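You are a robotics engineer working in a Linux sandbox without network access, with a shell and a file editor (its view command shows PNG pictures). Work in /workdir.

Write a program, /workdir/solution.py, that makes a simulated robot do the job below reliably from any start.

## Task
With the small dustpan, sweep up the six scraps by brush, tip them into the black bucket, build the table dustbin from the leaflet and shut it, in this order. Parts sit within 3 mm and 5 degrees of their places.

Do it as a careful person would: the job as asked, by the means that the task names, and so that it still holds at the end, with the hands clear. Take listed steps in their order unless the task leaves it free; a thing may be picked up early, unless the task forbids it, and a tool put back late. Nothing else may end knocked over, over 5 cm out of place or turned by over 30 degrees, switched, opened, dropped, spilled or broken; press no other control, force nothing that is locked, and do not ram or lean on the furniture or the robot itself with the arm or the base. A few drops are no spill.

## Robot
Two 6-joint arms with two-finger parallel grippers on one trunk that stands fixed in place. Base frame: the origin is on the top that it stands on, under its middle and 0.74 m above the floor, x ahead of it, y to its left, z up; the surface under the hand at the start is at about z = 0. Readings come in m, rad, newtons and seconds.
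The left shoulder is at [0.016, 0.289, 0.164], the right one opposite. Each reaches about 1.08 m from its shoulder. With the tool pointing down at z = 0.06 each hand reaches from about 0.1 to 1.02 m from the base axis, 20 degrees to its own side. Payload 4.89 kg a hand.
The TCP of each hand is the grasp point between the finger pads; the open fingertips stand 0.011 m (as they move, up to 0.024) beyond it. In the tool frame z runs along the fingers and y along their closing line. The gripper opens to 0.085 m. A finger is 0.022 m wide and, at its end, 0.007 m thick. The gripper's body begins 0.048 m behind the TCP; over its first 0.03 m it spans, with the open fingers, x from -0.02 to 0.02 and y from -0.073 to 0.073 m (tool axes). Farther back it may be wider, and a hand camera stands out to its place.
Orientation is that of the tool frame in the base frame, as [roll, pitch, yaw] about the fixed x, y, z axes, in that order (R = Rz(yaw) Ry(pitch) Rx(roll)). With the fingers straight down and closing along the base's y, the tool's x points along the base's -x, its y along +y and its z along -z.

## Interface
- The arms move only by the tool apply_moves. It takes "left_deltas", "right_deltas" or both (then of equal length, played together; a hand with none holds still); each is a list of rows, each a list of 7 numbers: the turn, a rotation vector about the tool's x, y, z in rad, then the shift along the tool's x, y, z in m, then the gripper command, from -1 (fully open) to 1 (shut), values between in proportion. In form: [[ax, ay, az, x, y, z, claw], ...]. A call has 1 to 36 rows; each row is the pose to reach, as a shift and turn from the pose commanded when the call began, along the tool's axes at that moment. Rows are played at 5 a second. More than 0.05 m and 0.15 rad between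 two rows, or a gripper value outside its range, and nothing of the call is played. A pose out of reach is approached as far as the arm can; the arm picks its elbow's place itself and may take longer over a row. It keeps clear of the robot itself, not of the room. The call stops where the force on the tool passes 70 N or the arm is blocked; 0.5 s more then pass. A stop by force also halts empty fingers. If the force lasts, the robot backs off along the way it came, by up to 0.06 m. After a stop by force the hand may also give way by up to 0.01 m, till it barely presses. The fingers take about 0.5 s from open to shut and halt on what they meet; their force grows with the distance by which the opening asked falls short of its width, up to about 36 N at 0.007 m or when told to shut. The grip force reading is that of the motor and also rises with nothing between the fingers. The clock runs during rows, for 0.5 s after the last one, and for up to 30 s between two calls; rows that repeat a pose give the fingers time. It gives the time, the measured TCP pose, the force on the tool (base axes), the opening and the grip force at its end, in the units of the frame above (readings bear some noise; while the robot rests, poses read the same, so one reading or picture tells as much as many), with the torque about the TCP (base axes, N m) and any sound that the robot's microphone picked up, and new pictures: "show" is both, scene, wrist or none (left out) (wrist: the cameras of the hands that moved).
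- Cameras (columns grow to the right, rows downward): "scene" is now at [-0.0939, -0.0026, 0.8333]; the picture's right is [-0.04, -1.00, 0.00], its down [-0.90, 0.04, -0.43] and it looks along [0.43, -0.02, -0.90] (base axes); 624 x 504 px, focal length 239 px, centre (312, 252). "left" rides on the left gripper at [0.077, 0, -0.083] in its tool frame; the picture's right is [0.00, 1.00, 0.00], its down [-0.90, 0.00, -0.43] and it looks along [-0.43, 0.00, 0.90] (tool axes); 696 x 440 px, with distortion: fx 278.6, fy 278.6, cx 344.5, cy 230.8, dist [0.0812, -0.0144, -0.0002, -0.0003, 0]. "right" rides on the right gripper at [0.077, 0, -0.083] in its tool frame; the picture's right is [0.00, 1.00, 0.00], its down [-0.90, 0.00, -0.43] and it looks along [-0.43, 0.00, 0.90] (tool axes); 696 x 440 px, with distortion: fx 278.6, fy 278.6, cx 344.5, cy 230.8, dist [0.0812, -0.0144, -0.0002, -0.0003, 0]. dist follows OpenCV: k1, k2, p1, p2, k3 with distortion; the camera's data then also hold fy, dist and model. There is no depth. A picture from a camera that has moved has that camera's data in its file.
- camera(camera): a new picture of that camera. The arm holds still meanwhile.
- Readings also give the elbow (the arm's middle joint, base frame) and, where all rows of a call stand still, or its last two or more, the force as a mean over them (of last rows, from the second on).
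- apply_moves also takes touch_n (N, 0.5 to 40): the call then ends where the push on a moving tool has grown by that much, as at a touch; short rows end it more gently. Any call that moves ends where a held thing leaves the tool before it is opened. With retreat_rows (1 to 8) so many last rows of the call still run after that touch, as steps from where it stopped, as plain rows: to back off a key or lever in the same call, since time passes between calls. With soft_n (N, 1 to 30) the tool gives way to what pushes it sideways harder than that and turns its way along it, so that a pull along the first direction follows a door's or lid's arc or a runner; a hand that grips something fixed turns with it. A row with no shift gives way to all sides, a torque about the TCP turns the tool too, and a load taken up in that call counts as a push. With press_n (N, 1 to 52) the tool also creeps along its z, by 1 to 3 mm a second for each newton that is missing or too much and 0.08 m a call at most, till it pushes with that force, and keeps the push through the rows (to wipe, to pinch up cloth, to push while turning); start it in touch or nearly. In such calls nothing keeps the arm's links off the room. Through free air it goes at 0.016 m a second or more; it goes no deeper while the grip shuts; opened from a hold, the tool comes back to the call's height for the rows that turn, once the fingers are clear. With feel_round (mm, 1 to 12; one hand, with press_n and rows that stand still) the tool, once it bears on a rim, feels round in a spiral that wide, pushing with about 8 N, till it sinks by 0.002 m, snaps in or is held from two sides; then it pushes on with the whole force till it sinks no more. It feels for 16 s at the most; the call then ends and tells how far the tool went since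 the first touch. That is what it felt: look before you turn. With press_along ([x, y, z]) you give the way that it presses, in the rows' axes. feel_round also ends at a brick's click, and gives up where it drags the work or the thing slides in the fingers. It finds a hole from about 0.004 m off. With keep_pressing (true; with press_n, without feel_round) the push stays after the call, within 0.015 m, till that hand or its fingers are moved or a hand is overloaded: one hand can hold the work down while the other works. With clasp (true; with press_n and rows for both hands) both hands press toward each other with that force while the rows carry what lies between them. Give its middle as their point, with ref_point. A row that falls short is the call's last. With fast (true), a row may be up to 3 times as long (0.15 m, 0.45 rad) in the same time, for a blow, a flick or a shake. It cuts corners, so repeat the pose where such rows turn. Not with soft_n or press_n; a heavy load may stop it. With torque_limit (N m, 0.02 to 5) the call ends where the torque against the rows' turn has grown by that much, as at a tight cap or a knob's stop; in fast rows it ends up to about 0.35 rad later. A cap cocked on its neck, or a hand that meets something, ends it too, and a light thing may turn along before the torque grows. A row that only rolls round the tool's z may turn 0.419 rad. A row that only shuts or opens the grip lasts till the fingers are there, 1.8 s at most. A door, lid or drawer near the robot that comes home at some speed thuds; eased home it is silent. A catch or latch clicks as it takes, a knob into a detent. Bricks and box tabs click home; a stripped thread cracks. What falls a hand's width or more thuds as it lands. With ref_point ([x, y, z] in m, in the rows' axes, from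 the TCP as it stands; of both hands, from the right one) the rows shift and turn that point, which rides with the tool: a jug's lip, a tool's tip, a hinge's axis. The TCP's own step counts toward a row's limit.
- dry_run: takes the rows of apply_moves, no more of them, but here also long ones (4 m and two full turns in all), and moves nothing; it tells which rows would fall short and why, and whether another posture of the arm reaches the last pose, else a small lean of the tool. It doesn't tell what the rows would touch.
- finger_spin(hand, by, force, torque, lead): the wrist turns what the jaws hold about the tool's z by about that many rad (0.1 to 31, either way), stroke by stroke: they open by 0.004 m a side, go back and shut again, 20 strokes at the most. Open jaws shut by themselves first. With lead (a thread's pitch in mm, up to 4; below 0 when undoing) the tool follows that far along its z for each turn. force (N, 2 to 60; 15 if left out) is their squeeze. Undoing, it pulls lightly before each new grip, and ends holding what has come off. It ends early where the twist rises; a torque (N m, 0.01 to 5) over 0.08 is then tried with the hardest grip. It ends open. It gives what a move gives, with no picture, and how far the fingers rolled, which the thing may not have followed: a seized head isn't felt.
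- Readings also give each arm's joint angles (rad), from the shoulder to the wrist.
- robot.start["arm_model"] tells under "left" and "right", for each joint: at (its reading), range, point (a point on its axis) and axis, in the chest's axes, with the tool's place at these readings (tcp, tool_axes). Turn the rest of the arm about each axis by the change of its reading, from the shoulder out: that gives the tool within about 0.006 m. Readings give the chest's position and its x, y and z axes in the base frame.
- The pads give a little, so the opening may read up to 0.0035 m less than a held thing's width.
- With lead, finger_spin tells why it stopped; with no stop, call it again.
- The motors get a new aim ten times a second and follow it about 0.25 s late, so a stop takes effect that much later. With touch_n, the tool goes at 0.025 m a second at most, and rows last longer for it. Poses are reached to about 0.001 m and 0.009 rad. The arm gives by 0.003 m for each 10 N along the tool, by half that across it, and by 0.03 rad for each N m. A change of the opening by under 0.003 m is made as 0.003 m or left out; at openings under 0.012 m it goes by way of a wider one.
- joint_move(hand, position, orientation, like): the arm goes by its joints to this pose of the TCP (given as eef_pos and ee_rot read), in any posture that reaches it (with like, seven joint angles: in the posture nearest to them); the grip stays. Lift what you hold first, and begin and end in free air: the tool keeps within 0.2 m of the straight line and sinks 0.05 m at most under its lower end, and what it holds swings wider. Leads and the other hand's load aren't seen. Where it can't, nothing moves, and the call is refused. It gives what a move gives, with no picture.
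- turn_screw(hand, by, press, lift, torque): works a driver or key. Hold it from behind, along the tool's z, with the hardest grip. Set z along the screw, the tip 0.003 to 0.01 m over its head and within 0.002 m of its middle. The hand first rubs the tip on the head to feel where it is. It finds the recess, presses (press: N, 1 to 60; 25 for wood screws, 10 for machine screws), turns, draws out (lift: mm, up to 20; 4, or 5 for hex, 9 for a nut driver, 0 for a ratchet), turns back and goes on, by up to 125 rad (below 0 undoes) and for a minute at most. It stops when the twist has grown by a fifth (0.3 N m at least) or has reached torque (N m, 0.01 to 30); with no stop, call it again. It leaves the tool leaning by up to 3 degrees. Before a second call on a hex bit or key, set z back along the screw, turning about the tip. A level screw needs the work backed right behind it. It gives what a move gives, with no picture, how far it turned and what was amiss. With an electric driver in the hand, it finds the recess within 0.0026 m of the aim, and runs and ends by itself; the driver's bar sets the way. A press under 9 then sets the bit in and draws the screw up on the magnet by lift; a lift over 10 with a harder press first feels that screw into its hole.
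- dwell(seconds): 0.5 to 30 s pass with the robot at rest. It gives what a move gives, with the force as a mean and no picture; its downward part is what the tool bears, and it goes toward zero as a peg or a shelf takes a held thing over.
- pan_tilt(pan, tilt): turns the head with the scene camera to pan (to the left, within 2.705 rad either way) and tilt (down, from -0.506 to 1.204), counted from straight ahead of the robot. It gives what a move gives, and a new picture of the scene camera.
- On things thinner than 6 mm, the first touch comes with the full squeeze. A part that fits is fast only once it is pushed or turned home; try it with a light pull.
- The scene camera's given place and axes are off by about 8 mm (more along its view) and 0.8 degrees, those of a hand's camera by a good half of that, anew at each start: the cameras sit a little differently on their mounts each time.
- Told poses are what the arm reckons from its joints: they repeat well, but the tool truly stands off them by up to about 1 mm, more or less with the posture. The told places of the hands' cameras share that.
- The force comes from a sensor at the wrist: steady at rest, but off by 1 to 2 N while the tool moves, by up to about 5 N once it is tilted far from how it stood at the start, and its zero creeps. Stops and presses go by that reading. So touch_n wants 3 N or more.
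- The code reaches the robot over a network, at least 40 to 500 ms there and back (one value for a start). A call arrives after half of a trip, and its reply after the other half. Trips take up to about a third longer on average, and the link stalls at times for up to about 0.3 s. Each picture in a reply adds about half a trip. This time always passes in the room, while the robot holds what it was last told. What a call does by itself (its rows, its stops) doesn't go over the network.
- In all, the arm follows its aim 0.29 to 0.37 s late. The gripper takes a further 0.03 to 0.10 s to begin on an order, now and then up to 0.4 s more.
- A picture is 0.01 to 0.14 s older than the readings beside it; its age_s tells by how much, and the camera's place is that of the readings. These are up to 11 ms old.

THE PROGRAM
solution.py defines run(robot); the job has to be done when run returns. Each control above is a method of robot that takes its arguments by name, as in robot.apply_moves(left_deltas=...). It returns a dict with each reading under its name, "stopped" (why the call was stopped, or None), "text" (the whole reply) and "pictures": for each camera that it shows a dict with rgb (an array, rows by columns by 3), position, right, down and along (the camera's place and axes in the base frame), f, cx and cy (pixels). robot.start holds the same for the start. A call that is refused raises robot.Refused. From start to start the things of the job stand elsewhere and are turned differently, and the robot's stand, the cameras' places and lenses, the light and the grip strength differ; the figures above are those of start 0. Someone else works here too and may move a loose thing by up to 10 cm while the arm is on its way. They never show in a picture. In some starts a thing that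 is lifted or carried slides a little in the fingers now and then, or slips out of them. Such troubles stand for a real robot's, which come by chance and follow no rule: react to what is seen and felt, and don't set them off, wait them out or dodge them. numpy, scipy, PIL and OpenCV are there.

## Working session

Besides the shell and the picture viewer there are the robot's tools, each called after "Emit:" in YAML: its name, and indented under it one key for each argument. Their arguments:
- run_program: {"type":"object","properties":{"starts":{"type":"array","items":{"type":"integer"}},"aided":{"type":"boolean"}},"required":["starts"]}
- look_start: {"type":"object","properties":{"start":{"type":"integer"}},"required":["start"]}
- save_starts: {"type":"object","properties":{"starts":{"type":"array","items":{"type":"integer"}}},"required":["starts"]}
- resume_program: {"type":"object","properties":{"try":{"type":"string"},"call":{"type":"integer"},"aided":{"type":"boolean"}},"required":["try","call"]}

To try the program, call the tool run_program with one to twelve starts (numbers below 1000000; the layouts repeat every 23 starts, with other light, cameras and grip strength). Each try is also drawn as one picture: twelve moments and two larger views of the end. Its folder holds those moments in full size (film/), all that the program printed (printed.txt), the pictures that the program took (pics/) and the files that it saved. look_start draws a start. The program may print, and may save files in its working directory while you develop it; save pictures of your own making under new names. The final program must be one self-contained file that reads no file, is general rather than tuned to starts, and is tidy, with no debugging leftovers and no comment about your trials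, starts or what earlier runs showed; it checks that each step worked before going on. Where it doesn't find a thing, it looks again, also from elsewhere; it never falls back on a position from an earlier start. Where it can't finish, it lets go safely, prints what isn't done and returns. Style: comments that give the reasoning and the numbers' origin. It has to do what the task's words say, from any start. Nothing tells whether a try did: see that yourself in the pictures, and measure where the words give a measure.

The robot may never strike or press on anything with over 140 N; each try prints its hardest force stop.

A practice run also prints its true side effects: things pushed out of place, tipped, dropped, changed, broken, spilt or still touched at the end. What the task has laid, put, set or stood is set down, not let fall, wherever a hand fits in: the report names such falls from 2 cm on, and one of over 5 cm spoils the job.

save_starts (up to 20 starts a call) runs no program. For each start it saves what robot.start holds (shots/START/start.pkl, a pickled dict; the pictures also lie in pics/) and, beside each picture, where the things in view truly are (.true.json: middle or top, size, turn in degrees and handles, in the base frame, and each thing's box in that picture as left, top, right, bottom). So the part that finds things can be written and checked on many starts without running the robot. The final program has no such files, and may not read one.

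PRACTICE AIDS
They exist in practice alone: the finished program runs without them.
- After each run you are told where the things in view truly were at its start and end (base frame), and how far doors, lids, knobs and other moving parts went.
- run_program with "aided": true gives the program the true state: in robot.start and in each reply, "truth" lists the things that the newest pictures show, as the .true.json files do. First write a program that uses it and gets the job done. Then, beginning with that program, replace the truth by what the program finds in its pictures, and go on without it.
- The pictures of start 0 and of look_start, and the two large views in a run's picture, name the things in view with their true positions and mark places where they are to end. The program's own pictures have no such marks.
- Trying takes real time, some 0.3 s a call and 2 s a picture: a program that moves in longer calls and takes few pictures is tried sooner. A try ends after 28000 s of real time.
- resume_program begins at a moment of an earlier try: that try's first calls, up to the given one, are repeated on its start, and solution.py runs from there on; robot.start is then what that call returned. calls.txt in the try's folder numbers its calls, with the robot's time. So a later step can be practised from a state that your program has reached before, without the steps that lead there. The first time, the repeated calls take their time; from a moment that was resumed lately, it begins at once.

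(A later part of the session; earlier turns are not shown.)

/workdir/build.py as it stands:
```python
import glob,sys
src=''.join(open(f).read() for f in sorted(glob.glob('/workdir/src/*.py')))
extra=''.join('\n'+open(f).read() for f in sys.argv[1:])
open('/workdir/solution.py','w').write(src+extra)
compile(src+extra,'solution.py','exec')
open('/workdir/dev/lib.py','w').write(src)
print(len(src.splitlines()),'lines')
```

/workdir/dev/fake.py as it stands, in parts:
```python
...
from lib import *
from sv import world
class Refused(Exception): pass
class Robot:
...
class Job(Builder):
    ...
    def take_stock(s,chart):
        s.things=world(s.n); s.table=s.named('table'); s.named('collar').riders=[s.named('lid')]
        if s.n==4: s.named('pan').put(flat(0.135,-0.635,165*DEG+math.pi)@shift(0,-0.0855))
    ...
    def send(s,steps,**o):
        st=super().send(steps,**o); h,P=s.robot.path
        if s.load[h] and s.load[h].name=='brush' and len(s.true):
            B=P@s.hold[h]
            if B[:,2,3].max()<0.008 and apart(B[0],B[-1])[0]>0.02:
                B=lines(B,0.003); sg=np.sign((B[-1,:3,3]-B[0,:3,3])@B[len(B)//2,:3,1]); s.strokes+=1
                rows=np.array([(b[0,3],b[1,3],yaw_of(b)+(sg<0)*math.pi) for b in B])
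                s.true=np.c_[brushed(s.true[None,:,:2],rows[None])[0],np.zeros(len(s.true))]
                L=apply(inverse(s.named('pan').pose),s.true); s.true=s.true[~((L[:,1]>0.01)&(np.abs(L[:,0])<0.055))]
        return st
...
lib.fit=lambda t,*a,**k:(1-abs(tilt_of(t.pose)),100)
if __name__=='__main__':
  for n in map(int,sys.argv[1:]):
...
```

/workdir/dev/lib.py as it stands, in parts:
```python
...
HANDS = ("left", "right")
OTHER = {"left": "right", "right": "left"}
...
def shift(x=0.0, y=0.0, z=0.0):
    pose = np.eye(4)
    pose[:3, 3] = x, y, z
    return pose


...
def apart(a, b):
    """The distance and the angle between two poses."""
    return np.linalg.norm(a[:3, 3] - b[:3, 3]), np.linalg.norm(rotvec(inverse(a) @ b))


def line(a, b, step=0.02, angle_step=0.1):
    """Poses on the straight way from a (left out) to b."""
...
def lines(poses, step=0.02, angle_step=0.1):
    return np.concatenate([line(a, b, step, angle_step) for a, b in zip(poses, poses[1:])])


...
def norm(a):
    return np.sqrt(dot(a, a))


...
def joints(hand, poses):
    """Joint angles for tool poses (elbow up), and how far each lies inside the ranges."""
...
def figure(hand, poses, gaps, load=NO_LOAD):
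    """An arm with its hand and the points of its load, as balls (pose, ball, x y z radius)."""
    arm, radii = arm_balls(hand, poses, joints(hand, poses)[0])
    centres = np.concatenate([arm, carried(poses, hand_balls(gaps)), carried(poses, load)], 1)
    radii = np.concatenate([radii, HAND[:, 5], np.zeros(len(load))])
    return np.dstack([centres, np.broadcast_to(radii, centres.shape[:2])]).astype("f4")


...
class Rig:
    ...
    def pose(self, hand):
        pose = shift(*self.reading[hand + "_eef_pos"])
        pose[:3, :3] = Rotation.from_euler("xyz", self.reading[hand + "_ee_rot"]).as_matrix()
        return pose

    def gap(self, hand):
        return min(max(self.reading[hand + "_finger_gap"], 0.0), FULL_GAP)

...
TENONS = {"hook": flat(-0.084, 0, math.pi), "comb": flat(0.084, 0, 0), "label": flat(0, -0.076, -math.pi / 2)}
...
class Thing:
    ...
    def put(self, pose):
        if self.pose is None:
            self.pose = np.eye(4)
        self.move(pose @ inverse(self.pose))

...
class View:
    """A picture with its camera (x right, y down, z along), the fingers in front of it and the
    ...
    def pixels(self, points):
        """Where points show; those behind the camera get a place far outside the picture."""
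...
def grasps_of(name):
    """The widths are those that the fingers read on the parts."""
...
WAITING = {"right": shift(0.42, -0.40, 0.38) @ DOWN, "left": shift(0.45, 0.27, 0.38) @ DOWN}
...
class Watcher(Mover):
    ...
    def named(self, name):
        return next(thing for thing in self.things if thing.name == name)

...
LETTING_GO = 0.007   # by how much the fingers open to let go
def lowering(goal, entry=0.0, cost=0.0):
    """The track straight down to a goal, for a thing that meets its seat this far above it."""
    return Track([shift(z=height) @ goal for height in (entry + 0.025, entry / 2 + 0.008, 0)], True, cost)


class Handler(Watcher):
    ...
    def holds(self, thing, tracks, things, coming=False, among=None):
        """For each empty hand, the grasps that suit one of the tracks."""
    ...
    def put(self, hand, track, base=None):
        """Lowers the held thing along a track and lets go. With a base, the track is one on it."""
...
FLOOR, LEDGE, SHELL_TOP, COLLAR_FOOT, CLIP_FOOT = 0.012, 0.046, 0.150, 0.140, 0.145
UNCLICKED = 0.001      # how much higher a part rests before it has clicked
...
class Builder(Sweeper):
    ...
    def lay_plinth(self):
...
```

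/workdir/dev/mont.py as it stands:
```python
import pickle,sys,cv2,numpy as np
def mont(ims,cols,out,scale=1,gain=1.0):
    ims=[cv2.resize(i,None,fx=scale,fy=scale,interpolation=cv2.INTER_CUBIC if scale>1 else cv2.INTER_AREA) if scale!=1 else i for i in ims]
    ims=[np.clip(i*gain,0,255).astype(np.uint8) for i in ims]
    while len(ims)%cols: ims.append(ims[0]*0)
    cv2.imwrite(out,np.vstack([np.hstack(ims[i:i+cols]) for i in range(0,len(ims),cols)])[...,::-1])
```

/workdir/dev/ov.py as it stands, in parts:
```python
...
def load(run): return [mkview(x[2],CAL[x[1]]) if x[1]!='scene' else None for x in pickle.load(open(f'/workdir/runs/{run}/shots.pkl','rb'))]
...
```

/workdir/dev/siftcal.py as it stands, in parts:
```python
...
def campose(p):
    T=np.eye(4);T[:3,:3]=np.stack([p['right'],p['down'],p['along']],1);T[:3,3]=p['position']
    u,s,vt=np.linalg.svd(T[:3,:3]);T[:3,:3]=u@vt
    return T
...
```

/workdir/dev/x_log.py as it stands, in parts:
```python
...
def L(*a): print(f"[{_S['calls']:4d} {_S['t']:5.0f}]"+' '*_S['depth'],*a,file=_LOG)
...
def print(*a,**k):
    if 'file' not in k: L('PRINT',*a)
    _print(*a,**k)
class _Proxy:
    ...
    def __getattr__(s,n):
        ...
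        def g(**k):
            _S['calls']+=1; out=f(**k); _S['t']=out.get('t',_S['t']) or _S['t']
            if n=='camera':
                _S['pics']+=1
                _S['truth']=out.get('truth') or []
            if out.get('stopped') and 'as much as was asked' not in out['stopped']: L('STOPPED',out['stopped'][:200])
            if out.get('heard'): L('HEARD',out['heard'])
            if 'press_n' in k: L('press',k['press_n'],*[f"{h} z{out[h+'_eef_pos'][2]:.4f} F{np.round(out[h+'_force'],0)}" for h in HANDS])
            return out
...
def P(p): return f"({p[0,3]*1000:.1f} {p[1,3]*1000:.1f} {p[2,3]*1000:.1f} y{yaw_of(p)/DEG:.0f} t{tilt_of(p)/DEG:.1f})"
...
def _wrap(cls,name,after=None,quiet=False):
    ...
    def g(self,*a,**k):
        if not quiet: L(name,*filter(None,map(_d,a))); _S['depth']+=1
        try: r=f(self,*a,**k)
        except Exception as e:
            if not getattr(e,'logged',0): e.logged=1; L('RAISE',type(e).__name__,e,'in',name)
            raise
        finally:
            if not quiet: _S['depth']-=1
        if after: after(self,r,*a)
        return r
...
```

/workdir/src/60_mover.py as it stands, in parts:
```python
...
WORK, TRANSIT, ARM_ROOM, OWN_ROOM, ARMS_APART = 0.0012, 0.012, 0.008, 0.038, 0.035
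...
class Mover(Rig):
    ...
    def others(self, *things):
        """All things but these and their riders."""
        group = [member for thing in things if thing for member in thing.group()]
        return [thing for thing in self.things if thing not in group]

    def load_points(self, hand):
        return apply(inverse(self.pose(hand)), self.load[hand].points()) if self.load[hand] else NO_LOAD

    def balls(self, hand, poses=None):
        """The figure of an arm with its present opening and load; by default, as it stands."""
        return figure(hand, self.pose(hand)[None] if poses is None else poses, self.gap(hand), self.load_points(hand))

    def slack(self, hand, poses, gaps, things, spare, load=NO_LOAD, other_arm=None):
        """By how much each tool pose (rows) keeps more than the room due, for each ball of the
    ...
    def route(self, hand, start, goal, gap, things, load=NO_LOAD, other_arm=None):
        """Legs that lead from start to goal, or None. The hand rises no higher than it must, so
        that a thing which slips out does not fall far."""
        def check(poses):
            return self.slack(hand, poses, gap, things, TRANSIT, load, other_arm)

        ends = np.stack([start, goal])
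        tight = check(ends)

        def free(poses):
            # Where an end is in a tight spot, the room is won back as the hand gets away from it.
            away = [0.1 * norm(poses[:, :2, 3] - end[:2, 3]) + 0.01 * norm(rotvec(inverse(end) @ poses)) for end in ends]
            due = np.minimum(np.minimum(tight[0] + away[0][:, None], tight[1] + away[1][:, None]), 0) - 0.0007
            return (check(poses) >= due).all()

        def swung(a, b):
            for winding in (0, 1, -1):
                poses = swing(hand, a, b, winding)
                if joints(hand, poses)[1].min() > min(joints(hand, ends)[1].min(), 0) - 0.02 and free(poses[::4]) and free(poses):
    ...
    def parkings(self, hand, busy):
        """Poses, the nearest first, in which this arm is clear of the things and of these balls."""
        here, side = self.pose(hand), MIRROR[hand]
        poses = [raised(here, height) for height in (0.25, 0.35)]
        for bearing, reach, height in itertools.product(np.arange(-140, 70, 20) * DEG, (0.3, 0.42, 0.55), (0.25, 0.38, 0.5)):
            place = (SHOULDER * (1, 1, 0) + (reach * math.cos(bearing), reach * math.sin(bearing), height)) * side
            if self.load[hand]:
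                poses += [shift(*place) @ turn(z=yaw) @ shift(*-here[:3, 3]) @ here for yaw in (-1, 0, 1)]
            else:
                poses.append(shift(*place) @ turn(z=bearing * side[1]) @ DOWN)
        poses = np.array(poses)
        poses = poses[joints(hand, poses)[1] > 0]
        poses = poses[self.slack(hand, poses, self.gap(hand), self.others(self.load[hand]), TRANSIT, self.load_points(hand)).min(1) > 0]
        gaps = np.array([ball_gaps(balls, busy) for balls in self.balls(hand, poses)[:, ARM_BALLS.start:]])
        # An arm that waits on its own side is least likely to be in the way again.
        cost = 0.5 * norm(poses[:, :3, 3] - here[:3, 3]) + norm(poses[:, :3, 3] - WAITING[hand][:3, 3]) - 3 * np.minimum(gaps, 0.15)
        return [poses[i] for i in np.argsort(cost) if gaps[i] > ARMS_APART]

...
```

Emit:
run_program:
  starts: [0]
  aided: true

```text
start 0: the program ran to its end; ended at 184 s after 75 calls; force stops 0; side effects: none; picture: runs/022_start0/film.png
truly, at the start (base frame, m): small dustpan middle [0.251, -0.421, 0.02], turned 37.0 degrees; black bucket middle [0.264, 0.343, 0.057], turned -178.0 degrees; bin plinth middle [0.195, -0.018, 0.011], turned -175.0 degrees; small bag roll middle [0.338, 0.001, 0.013], turned -141.0 degrees; small bag roll middle [0.451, -0.056, 0.013], turned 103.0 degrees; charcoal pod middle [0.357, 0.184, 0.012], turned 12.0 degrees; liner hoop middle [0.444, 0.058, 0.006], turned -84.0 degrees; bin shell middle [0.146, 0.156, 0.069], turned 50.0 degrees; lid collar middle [0.502, 0.404, 0.018], turned 39.0 degrees; brush comb middle [0.453, -0.117, 0.011], turned 1.0 degrees; brush hook middle [0.458, -0.225, 0.012], turned 180.0 degrees; label clip middle [0.443, -0.381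, 0.009], turned -169.0 degrees; hand brush middle [0.435, -0.292, 0.042], turned -10.0 degrees; bristles middle [0.433, -0.301, 0.015], turned to -0.0 degrees (shut -45.0, open 45.0); bristles middle [0.436, -0.284, 0.015], turned to -0.0 degrees (shut -45.0, open 45.0); leaflet middle [0.625, 0.004, 0.133], turned -91.0 degrees
truly, at the end (base frame, m): small dustpan middle [0.414, 0.27, 0.354], turned -90.0 degrees; black bucket middle [0.264, 0.343, 0.057], turned -178.0 degrees; bin plinth middle [0.195, -0.018, 0.011], turned -175.0 degrees; small bag roll middle [0.338, 0.001, 0.013], turned -141.0 degrees; small bag roll middle [0.451, -0.056, 0.013], turned 103.0 degrees; charcoal pod middle [0.357, 0.184, 0.012], turned 12.0 degrees; liner hoop middle [0.444, 0.058, 0.006], turned -84.0 degrees; bin shell middle [0.146, 0.156, 0.069], turned 50.0 degrees; lid collar middle [0.502, 0.404, 0.018], turned 39.0 degrees; brush comb middle [0.453, -0.117, 0.011], turned 1.0 degrees; brush hook middle [0.458, -0.225, 0.012], turned 180.0 degrees; label clip middle [0.443, -0.381, 0.009], turned -169.0 degrees; table bin lid middle [0.457, 0.458, 0.085], turned to 96.0 degrees (shut 0.0, open 96.0); hand brush middle [0.435, -0.292, 0.042], turned -10.0 degrees; bristles middle [0.433, -0.301, 0.015], turned to -0.0 degrees (shut -45.0, open 45.0); foil crumb middle [0.281, -0.253, 0.005], turned -12.0 degrees
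truly, parts that move: bristles turns from -45 (shut) to 45 (open) degrees: -0 at the start, -0 to -0 on the way, -0 at the end; bristles turns from -45 (shut) to 45 (open) degrees: -0 at the start, -0 to -0 on the way, -0 at the end; table bin lid turns from 0 (shut) to 96 (open) degrees: 96 at the start, 96 to 96 on the way, 96 at the end; bristles turns from -45 (shut) to 45 (open) degrees: -0 at the start, -0 to -0 on the way, -0 at the end
Trouble: the right hand fell 0.092 m and 0.22 rad short.
Stopped: there is no place to set the pan down
```

```bash
cd /workdir; cat runs/022_start0/log.txt | cut -c1-230; tail -8 runs/022_start0/calls.txt | cut -c1-300
```

```text
[   0     0] ==== 0 find the things (real 0s)
[   0     0] survey
[  45    77]  locate shell [0.58 0.3 ] (145.6 155.6 -0.0 y50 t0.0)  | true-mid [0. 0. 0.] y50.0 t0
[  45    77]  locate bucket [0.68 0.31] (264.6 342.6 0.0 y2 t0.0)  | true-mid [-1.  0.  0.] y-178.0 t0
[  45    77]  locate hoop [0.71 0.17] (444.5 58.0 0.0 y95 t0.0)  | true-mid [-0.  0.  0.] y-84.0 t0
[  45    77]  locate plinth [0.62 0.31] (195.2 -18.2 0.0 y5 t0.0)  | true-mid [-0.  0. -0.] y-175.0 t0
[  45    77]  locate collar [0.48 0.1 ] (494.1 413.9 0.0 y39 t0.0)  | true-mid [-0.  0. -0.] y39.0 t0
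[  45    77]  locate pan [0.53 0.2 ] (299.1 -485.1 0.4 y37 t0.0)  | true-mid [ 2. -4. -0.] y37.0 t0
[  45    77]  locate brush [0.51 0.15] (434.4 -292.0 0.0 y170 t0.0)  | true-mid [ 1. -0. 16.] y-10.0 t0
[  45    77]  locate roll [0.51 0.21] (450.9 -56.3 -0.2 y103 t0.0)  | true-mid [0. 0. 1.] y103.0 t0
[  45    77]  locate roll [0.56 0.26] (338.6 0.6 -0.2 y39 t0.0)  | true-mid [-1.  0.  1.] y-141.0 t0
[  45    77]  locate pod [0.79 0.79] (357.0 183.1 -0.0 y-1 t0.0)  | true-mid [0. 1. 0.] y12.0 t0
[  45    77]  locate comb [0.68 0.12] (445.5 -117.4 -0.0 y1 t0.0)  | true-mid [-0.  0.  0.] y1.0 t0
[  45    77]  locate hook [0.58 0.13] (448.8 -224.7 -0.0 y-0 t0.0)  | true-mid [ 1. -0.  0.] y180.0 t0
[  45    77]  locate label [0.65 0.06] (445.0 -391.2 9.6 y101 t90.0)  | true-mid [ 0. -1.  1.] y-169.0 t90
[  54   124] scraps pic 15 [(212, -249), (196, -177), (330, -209), (256, -197), (280, -253), (294, -149)]
[  54   124] ==== 1 sweep the scraps into the bucket (real 82s)
[  54   124] set_up 0.0
[  54   124]  bring pan
[  54   124]   pick pan <left w18 c1.04 at[  0. 120.  44.] lean0>
[  59   146]    fu pan pic16 0.64/292 d[ 1.7 -3.3  0. ] 0.3deg (301.1 -488.1 0.4 y37 t0.0)  | true-mid [ 0. -1. -0.] y37.0 t0
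[  61   147]    fu pan pic17 0.57/319 d[0.3 0.1 0. ] 0.0deg (301.3 -488.0 0.4 y37 t0.0)  | true-mid [ 0. -1. -0.] y37.0 t0
[  63   153]    feel left False left [ 0.2  0.4 -0.5] F [-0.  0.  0.]
[  64   154]    grip left 18.1
[  66   156]    fu pan pic18 0.52/275 d[-1.5  1.4  0.5] 1.2deg (299.5 -486.8 27.8 y37 t1.4)  | true-mid [ 2. -2. -1.] y37.0 t0
[  66   156]   put left to(130.9 -187.1 0.0 y75 t0.0)
[  67   160]    RAISE Trouble the right hand fell 0.092 m and 0.22 rad short in travel
[  67   160]   PRINT Trouble: the right hand fell 0.092 m and 0.22 rad short.
[  67   160]   RAISE Stuck there is no place to set the pan down in bring
[  67   160] PRINT Stopped: there is no place to set the pan down
[  75   184] END real 118s cpu 38
68 164.1 s apply_moves
69 165.2 s apply_moves
70 166.6 s apply_moves
71 174.5 s apply_moves
72 178.4 s apply_moves
73 179.6 s apply_moves
74 182.5 s apply_moves
75 183.6 s apply_moves
```

View /workdir/runs/022_start0/film.png

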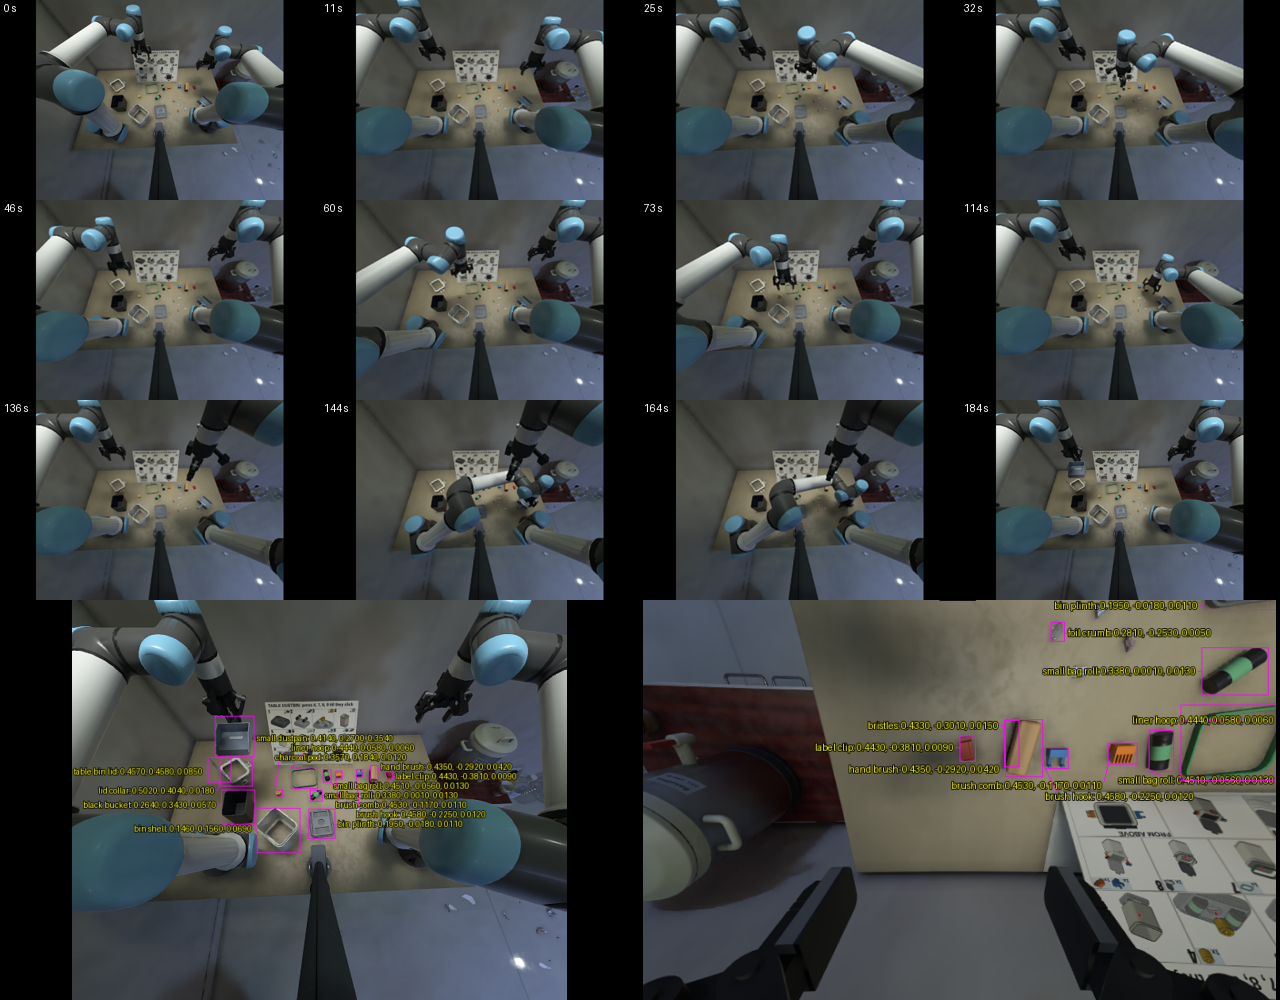

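```bash
cd /workdir; python3 - <<'EOF'
p='/workdir/dev/x_log.py'; s=open(p).read()
s=s.replace("""            if out.get('heard')""","""            _S['text']=out.get('text',''); _S['last']=k
            if out.get('heard')""")
s=s.replace("""e.logged=1; L('RAISE',type(e).__name__,e,'in',name)""","""e.logged=1; L('RAISE',type(e).__name__,e,'in',name); 'short' in str(e) and L('TEXT',_S['text'][:420].replace('\\n',' '),*[f"{h} {P(self.pose(h))} q{np.round(self.reading[h+'_joint angles'],2)}" for h in HANDS])""")
open(p,'w').write(s)
EOF
echo '{"snap":"/workdir/runs/022_start0/snap1.pkl"}' > dev/cfg.json; python3 build.py dev/x_log.py
```

```text
2303 lines
```

Emit:
resume_program:
  try: "022_start0"
  call: 54
  aided: true

```text
start 0: the program ran to its end; ended at 185 s after 22 calls; force stops 0; side effects: none; picture: runs/023_start0/film.png
truly, at the start (base frame, m): small dustpan middle [0.251, -0.421, 0.02], turned 37.0 degrees; black bucket middle [0.264, 0.343, 0.057], turned -178.0 degrees; bin plinth middle [0.195, -0.018, 0.011], turned -175.0 degrees; small bag roll middle [0.338, 0.001, 0.013], turned -141.0 degrees; small bag roll middle [0.451, -0.056, 0.013], turned 103.0 degrees; charcoal pod middle [0.357, 0.184, 0.012], turned 12.0 degrees; liner hoop middle [0.444, 0.058, 0.006], turned -84.0 degrees; bin shell middle [0.146, 0.156, 0.069], turned 50.0 degrees; lid collar middle [0.502, 0.404, 0.018], turned 39.0 degrees; brush comb middle [0.453, -0.117, 0.011], turned 1.0 degrees; brush hook middle [0.458, -0.225, 0.012], turned 180.0 degrees; label clip middle [0.443, -0.381, 0.009], turned -169.0 degrees; hand brush middle [0.435, -0.292, 0.042], turned -10.0 degrees; bristles middle [0.433, -0.301, 0.015], turned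 to -0.0 degrees (shut -45.0, open 45.0); bristles middle [0.436, -0.284, 0.015], turned to -0.0 degrees (shut -45.0, open 45.0); leaflet middle [0.625, 0.004, 0.133], turned -91.0 degrees
truly, at the end (base frame, m): small dustpan middle [0.414, 0.27, 0.355], turned -90.0 degrees; black bucket middle [0.264, 0.343, 0.057], turned -178.0 degrees; bin plinth middle [0.195, -0.018, 0.011], turned -175.0 degrees; small bag roll middle [0.338, 0.001, 0.013], turned -141.0 degrees; small bag roll middle [0.451, -0.056, 0.013], turned 103.0 degrees; charcoal pod middle [0.357, 0.184, 0.012], turned 12.0 degrees; liner hoop middle [0.444, 0.058, 0.006], turned -84.0 degrees; bin shell middle [0.146, 0.156, 0.069], turned 50.0 degrees; lid collar middle [0.502, 0.404, 0.018], turned 39.0 degrees; brush comb middle [0.453, -0.117, 0.011], turned 1.0 degrees; brush hook middle [0.458, -0.225, 0.012], turned 180.0 degrees; label clip middle [0.443, -0.381, 0.009], turned -169.0 degrees; table bin lid middle [0.457, 0.458, 0.085], turned to 96.0 degrees (shut 0.0, open 96.0); hand brush middle [0.435, -0.292, 0.042], turned -10.0 degrees; bristles middle [0.433, -0.301, 0.015], turned to -0.0 degrees (shut -45.0, open 45.0); foil crumb middle [0.281, -0.253, 0.005], turned -12.0 degrees
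truly, parts that move: bristles turns from -45 (shut) to 45 (open) degrees: -0 at the start, -0 to -0 on the way, -0 at the end; bristles turns from -45 (shut) to 45 (open) degrees: -0 at the start, -0 to -0 on the way, -0 at the end; table bin lid turns from 0 (shut) to 96 (open) degrees: 96 at the start, 96 to 96 on the way, 96 at the end; bristles turns from -45 (shut) to 45 (open) degrees: -0 at the start, -0 to -0 on the way, -0 at the end
Trouble: the right hand fell 0.093 m and 0.23 rad short.
Stopped: there is no place to set the pan down
```

```bash
cd /workdir; ./lg | cut -c1-900
```

```text
[  54     0] ==== 1 sweep the scraps into the bucket (real 41s)
[  54     0] set_up 0.0
[  54     0]  bring pan
[  54     0]   pick pan <left w18 c1.04 at[  0. 120.  44.] lean0>
[  60   147]    fu pan pic16 0.66/293 d[ 1.6 -3.1  0. ] 0.4deg (301.1 -487.8 0.4 y37 t0.0)  | true-mid [ 1. -1. -0.] y37.0 t0
[  62   148]    fu pan pic17 0.59/319 d[ 0.2 -0.1  0. ] 0.2deg (301.2 -488.0 0.4 y37 t0.0)  | true-mid [ 0. -1. -0.] y37.0 t0
[  64   153]    feel left False left [ 0.4 -0.2  0.2] F [-0. -0.  1.]
[  65   155]    grip left 18.1
[  67   157]    fu pan pic18 0.52/271 d[-1.5  1.4  0.4] 1.4deg (299.4 -487.1 27.6 y37 t1.4)  | true-mid [ 2. -2. -0.] y37.0 t0
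[  67   157]   put left to(130.9 -187.1 0.0 y75 t0.0)
[  68   162]    RAISE Trouble the right hand fell 0.093 m and 0.23 rad short in travel
[  68   162]    TEXT t: 161.8 left_eef_pos: [0.2288, -0.3917, 0.0694] left_ee_rot: [-3.142, 0.002, -0.927] left_force: [-0.6, 0.4, -1.1] left_torque: [-0.04, -0.08, -0.01] left_finger_gap: 0.0181 left_finger_force: 36.0 left_joint angles: [1.203, 0.932, 0.0, 0.915, 1.845, 1.571, -2.866] left_elbow: [0.1761, 0.0989, 0.4181] right_eef_pos: [0.4565, -0.4722, 0.3984] right_ee_rot: [3.138, 0.002, 3.021] right_force: [0.1, 0.4, 0.5] right_torq left (228.8 -391.7 69.4 y150 t179.9) q[ 1.2   0.93  0.    0.92  1.84  1.57 -2.87] right (456.5 -472.2 398.4 y115 t179.8) q[-0.48 -0.26  0.    1.66  1.4   1.57 -0.35]
[  68   162]   PRINT Trouble: the right hand fell 0.093 m and 0.23 rad short.
[  68   162]   RAISE Stuck there is no place to set the pan down in bring
[  68   162] PRINT Stopped: there is no place to set the pan down
[  76   185] END real 75s cpu 7
```

```bash
cd /workdir; sed -i "s/_S\['text'\]\[:420\]/_S['text'][_S['text'].find('head pan'):][:500]/" dev/x_log.py; python3 build.py dev/x_log.py; cd dev; cat > t4.py <<'EOF'
from lib import *
def pose(p,e):
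    m=shift(*p); m[:3,:3]=Rotation.from_euler('xyz',e).as_matrix(); return m
l=pose([0.2288, -0.3917, 0.0694],[-3.142, 0.002, -0.927]); r=pose([0.4565, -0.4722, 0.3984],[3.138, 0.002, 3.021])
A=figure('left',l[None],0.018)[0]; 
for p in [r,*line(r,WAITING['right'],0.03)]:
    B=figure('right',p[None],0.085)[0]
    D=norm(A[:,None,:3]-B[None,:,:3])-A[:,None,3]-B[None,:,3]; i,j=np.unravel_index(D.argmin(),D.shape); print(p[:3,3].round(3),i,j,D.min().round(3),A[i].round(3),B[j].round(3))
print(joints('left',l[None]))
EOF
python3 t4.py; grep -rh "out of reach\|fell short\|clear of" ../runs/01[0-9]*/log.txt 2>/dev/null | cut -c1-260 | sort | uniq | head -8
```

```text
2303 lines
[ 0.456 -0.472  0.398] 38 12 0.008 [ 0.193 -0.299  0.312  0.043] [ 0.094 -0.282  0.287  0.053]
[ 0.444 -0.448  0.392] 38 12 0.019 [ 0.193 -0.299  0.312  0.043] [ 0.083 -0.279  0.286  0.053]
[ 0.432 -0.424  0.386] 38 12 0.03 [ 0.193 -0.299  0.312  0.043] [ 0.072 -0.276  0.284  0.053]
[ 0.42 -0.4   0.38] 38 12 0.042 [ 0.193 -0.299  0.312  0.043] [ 0.061 -0.275  0.283  0.053]
(array([[ 1.2031431 ,  0.93161963,  0.91232203,  1.8421285 ,  1.56985912,
        -2.86545   ]]), array([0.11455]))
   TEXT 10 right hand out of reach, approached as far as the arm can: row 21 (row 21: the arm would meet the robot's body; short by 0.002 m and 0.175 rad)
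   TEXT 11 right hand out of reach, approached as far as the arm can: row 2 (row 2: the arm would meet the robot's body; short by 0.006 m and 0.105 rad)
   TEXT 12 right hand out of reach, approached as far as the arm can: row 1 (row 1: the arm would meet the robot's body; short by 0.004 m and 0.052 rad)
   TEXT 21 left hand out of reach, approached as far as the arm can: row 6 (row 6: the arm would meet the other arm; short by 0.019 m and 0.07 rad)
   TEXT 31 right hand out of reach, approached as far as the arm can: row 4 (row 4: the arm would meet the other arm; short by 0.023 m and 0.017 rad)
   TEXT 45 right hand out of reach, approached as far as the arm can: row 1 (row 1: the arm can't take that pose from this posture; short by 0.0 m and 0.087 rad)
   TEXT 55 right hand out of reach, approached as far as the arm can: row 22 (row 22: the arm would meet the other arm; short by 0.016 m and 0.14 rad)
```

```bash
cd /workdir; python3 - <<'EOF'
p='/workdir/src/60_mover.py'; s=open(p).read()
s=s.replace("""        poses = poses[self.slack(hand, poses, self.gap(hand), self.others(self.load[hand]), TRANSIT, self.load_points(hand)).min(1) > 0]
""","""        poses = poses[self.slack(hand, poses, self.gap(hand), self.others(self.load[hand]), TRANSIT, self.load_points(hand),
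                                 self.balls(OTHER[hand])[0]).min(1) > 0]
""")
s=s.replace("""        tight = check(ends)
""","""        tight = check(ends)
        if tight[1].min() < -TRANSIT - 0.002:
            return None
""")
open(p,'w').write(s)
p='/workdir/dev/fake.py'; s=open(p).read()
s=s.replace("""        st=super().send(steps,**o); h,P=s.robot.path
""","""        st=super().send(steps,**o); h,P=s.robot.path
        if len(steps)==1 and apart(P[0],P[-1])[0]>0.001:
            Q=lines(P,0.015); ts=[t for t in s.others(s.load[h]) if t.name!='scrap']; f=sys._getframe(1); fs=[]
            while f: fs.append(f.f_code.co_name); f=f.f_back
            if 'run_legs' in fs:
                S=s.slack(h,Q,s.gap(h),ts,0,s.load_points(h),s.balls(OTHER[h])[0])
                if S[:,:-7].min()<-0.006 or S[:,-7:].min()<-0.012: print('  HIT',h,fs[3:7],why(s,h,Q,s.gap(h),ts,0,s.load_points(h),s.balls(OTHER[h])[0])[:150])
""").replace("from sv import world","from sv import world\nfrom why import why")
open(p,'w').write(s)
EOF
python3 build.py dev/x_log.py; cd dev; cat > d2.py <<'EOF'
from fake import *
def built(n,upto=99):
    r=Robot(n); j=Job(r,n); j.true=np.zeros((0,3)); j.take_stock(None)
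    for h in HANDS: r.r[h+'_eef_pos']=WAITING[h][:3,3]; r.r[h+'_ee_rot']=Rotation.from_matrix(WAITING[h][:3,:3]).as_euler('xyz')
    j.reading=r.r; j.lay_plinth(); pl=j.named('plinth')
    rolls=[t for t in j.things if t.name=='roll']
    for t,seat in [(rolls[0],shift(0.038,0,FLOOR)),(rolls[1],shift(-0.038,0,FLOOR)),(j.named('pod'),shift(z=FLOOR)),(j.named('shell'),shift(z=FLOOR)),(j.named('bucket'),shift(z=LEDGE)),(j.named('hoop'),shift(z=SHELL_TOP)),(j.named('collar'),shift(z=COLLAR_FOOT))][:upto]:
        t.put(pl.pose@seat); t.loose=False; pl.riders.append(t)
    return j
if __name__=='__main__':
    j=built(int(sys.argv[1])); t=j.named('label'); pl=j.named('plinth'); things=j.others(t)
    G=grasps_of('label'); 
    def desc(gs): 
        c=collections.Counter((round(g.width*1000),tuple(np.round(g.pose[:3,2],2))) for g in gs); return dict(c)
    print(len(G),desc(G))
    for short in (0.0015,0.004):
        tr=lowering(pl.pose@shift(z=short)@shift(z=CLIP_FOOT+UNCLICKED)@TENONS['label'],0.015-short)
        e=j.holds(t,[tr],things); print(short,{h:desc(e[h]) for h in HANDS})
    st=j.holds(t,[lowering(t.pose)],things,True); print('start',{h:desc(st[h]) for h in HANDS})
    top=[g for g in G if g.pose[2,2]<-0.99]
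    for g in top[:8]: print(np.round(g.pose[:3,3]*1000),g.opening,why(j,'left',np.array([tr.poses[-1]@g.pose]),g.width+LETTING_GO,things,WORK))
EOF
python3 d2.py 0 2>&1 | sed 's/np.float64//g' | cut -c1-1500
```

```text
2306 lines
1894 {(30, ((0.26), (0.0), (0.97))): 2, (30, ((0.5), (0.0), (0.87))): 8, (30, ((0.71), (0.0), (0.71))): 16, (30, ((0.87), (0.0), (0.5))): 20, (30, ((0.97), (0.0), (0.26))): 24, (30, ((1.0), (0.0), (0.0))): 30, (30, ((0.97), (0.0), (-0.26))): 24, (30, ((0.87), (0.0), (-0.5))): 18, (30, ((0.71), (0.0), (-0.71))): 14, (30, ((0.5), (0.0), (-0.87))): 8, (30, ((0.26), (0.0), (-0.97))): 2, (17, ((0.0), (0.0), (-1.0))): 36, (17, ((-0.0), (-0.26), (-0.97))): 36, (17, ((-0.0), (-0.5), (-0.87))): 36, (17, ((-0.0), (-0.71), (-0.71))): 36, (17, ((-0.0), (-0.87), (-0.5))): 36, (17, ((-0.0), (-0.97), (-0.26))): 36, (17, ((-0.0), (-1.0), (-0.0))): 36, (17, ((-0.0), (-0.97), (0.26))): 36, (17, ((-0.0), (-0.87), (0.5))): 36, (17, ((-0.0), (-0.71), (0.71))): 36, (17, ((-0.0), (-0.5), (0.87))): 36, (17, ((-0.0), (-0.26), (0.97))): 36, (17, ((-0.0), (-0.0), (1.0))): 36, (17, ((0.0), (0.26), (0.97))): 36, (17, ((0.0), (0.5), (0.87))): 36, (17, ((0.0), (0.71), (0.71))): 36, (17, ((0.0), (0.87), (0.5))): 36, (17, ((0.0), (0.97), (0.26))): 36, (17, ((0.0), (1.0), (0.0))): 36, (17, ((0.0), (0.97), (-0.26))): 36, (17, ((0.0), (0.87), (-0.5))): 36, (17, ((0.0), (0.71), (-0.71))): 36, (17, ((0.0), (0.5), (-0.87))): 36, (17, ((0.0), (0.26), (-0.97))): 36, (22, ((0.0), (1.0), (-0.0))): 36, (22, ((-0.26), (0.97), (-0.0))): 36, (22, ((-0.5), (0.87), (-0.0))): 36, (22, ((-0.71), (0.71), (-0.0))): 36, (22, ((-0.87), (0.5), (-0.0))): 36, (22, ((-0.97), (0.26), (-0.0))): 36, (22, ((-1.0), (0.0), (-0.0))): 36, (2
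0.0015 {'left': {}, 'right': {}}
0.004 {'left': {}, 'right': {}}
start {'left': {(30, ((0.97), (0.0), (-0.26))): 24, (30, ((0.87), (0.0), (-0.5))): 9, (22, ((0.71), (-0.71), (0.0))): 2}, 'right': {(30, ((0.5), (0.0), (0.87))): 4, (30, ((0.71), (0.0), (0.71))): 16, (30, ((0.87), (0.0), (0.5))): 18, (30, ((0.97), (0.0), (0.26))): 24, (30, ((1.0), (0.0), (0.0))): 30, (30, ((0.97), (0.0), (-0.26))): 24, (30, ((0.87), (0.0), (-0.5))): 9, (22, ((0.97), (-0.26), (0.0))): 28, (22, ((1.0), (-0.0), (0.0))): 36, (22, ((0.97), (0.26), (-0.0))): 28, (22, ((0.87), (0.5), (-0.0))): 20}}
[ 1.  0. 28.] 0.0286 n=1 0:hand29/collar-2
[ 1.  0. 28.] 0.023600000000000003 n=1 0:hand29/collar-2
[ 1.  0. 28.] 0.0286 n=1 0:hand5/collar-2
[ 1.  0. 28.] 0.023600000000000003 n=1 0:hand5/collar-2
[ 1.  0. 33.] 0.0286 n=1 0:hand29/collar-2
[ 1.  0. 33.] 0.023600000000000003 n=1 0:hand29/collar-2
[ 1.  0. 33.] 0.0286 n=1 0:hand5/collar-2
[ 1.  0. 33.] 0.023600000000000003 n=1 0:hand5/collar-2
```

```bash
cd /workdir; for r in runs/01[0-9]_* runs/02[01]_*; do n=$(grep -c -i "label" $r/solution.py); echo $r $n; done | tr '\n' ' '; grep -h -i -n "label" runs/01[3-7]_*/log.txt 2>/dev/null | cut -c1-200 | head; ls runs/005_start0; python3 - <<'EOF'
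import pickle
s=pickle.load(open('/workdir/runs/005_start0/shots.pkl','rb')); print(type(s),len(s)); 
x=s[0] if isinstance(s,list) else list(s.items())[0]; print([type(v) for v in x]); print([ (i,v[0]) for i,v in enumerate(s)] if isinstance(s,list) else list(s))
EOF
```

```text
runs/010_start0 0 runs/011_start0 0 runs/012_start0 0 runs/013_start0 0 runs/014_start0 0 runs/015_start0 0 runs/016_start0 0 runs/017_start0 0 runs/018_start0 0 runs/019_start2 0 runs/020_start2 0 runs/021_start2 0 calls.txt
film
film.png
pics
printed.txt
shots.pkl
solution.py
<class 'list'> 32
[<class 'str'>, <class 'str'>, <class 'dict'>]
[(0, 'bin shell'), (1, 'bin shell'), (2, 'bin shell'), (3, 'black bucket'), (4, 'black bucket'), (5, 'lid collar'), (6, 'lid collar'), (7, 'lid collar'), (8, 'lid collar'), (9, 'bin plinth'), (10, 'bin plinth'), (11, 'bin plinth'), (12, 'liner hoop'), (13, 'liner hoop'), (14, 'brush comb'), (15, 'brush comb'), (16, 'brush comb'), (17, 'brush comb'), (18, 'brush hook'), (19, 'brush hook'), (20, 'brush hook'), (21, 'brush hook'), (22, 'label clip'), (23, 'label clip'), (24, 'label clip'), (25, 'label clip'), (26, 'small dustpan'), (27, 'small dustpan'), (28, 'small dustpan'), (29, 'small dustpan'), (30, '(0.25, -0.2, 0)'), (31, '(0.25, -0.2, 0)')]
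```

```bash
cd /workdir/dev; cat > t5.py <<'EOF'
import pickle,cv2,numpy as np
from lib import *
from mont import mont
from siftcal import campose
s=pickle.load(open('/workdir/runs/005_start0/shots.pkl','rb')); ims=[]
for i in range(22,26):
    p=s[i][2]; p=p.get('pictures',{}).get(s[i][1],p); v=View(p,campose(p),None,None); c=v.pixels(np.array([0.443,-0.381,0.009])).astype(int)
    im=p['rgb'][max(c[1]-55,0):c[1]+55,max(c[0]-65,0):c[0]+65]; ims.append(cv2.resize(im,(455,385),interpolation=cv2.INTER_CUBIC))
cv2.imwrite('/workdir/pics/t.png',np.vstack([np.hstack(ims[:2]),np.hstack(ims[2:])])[...,::-1])
EOF
python3 t5.py
```

```text
(no output)
```

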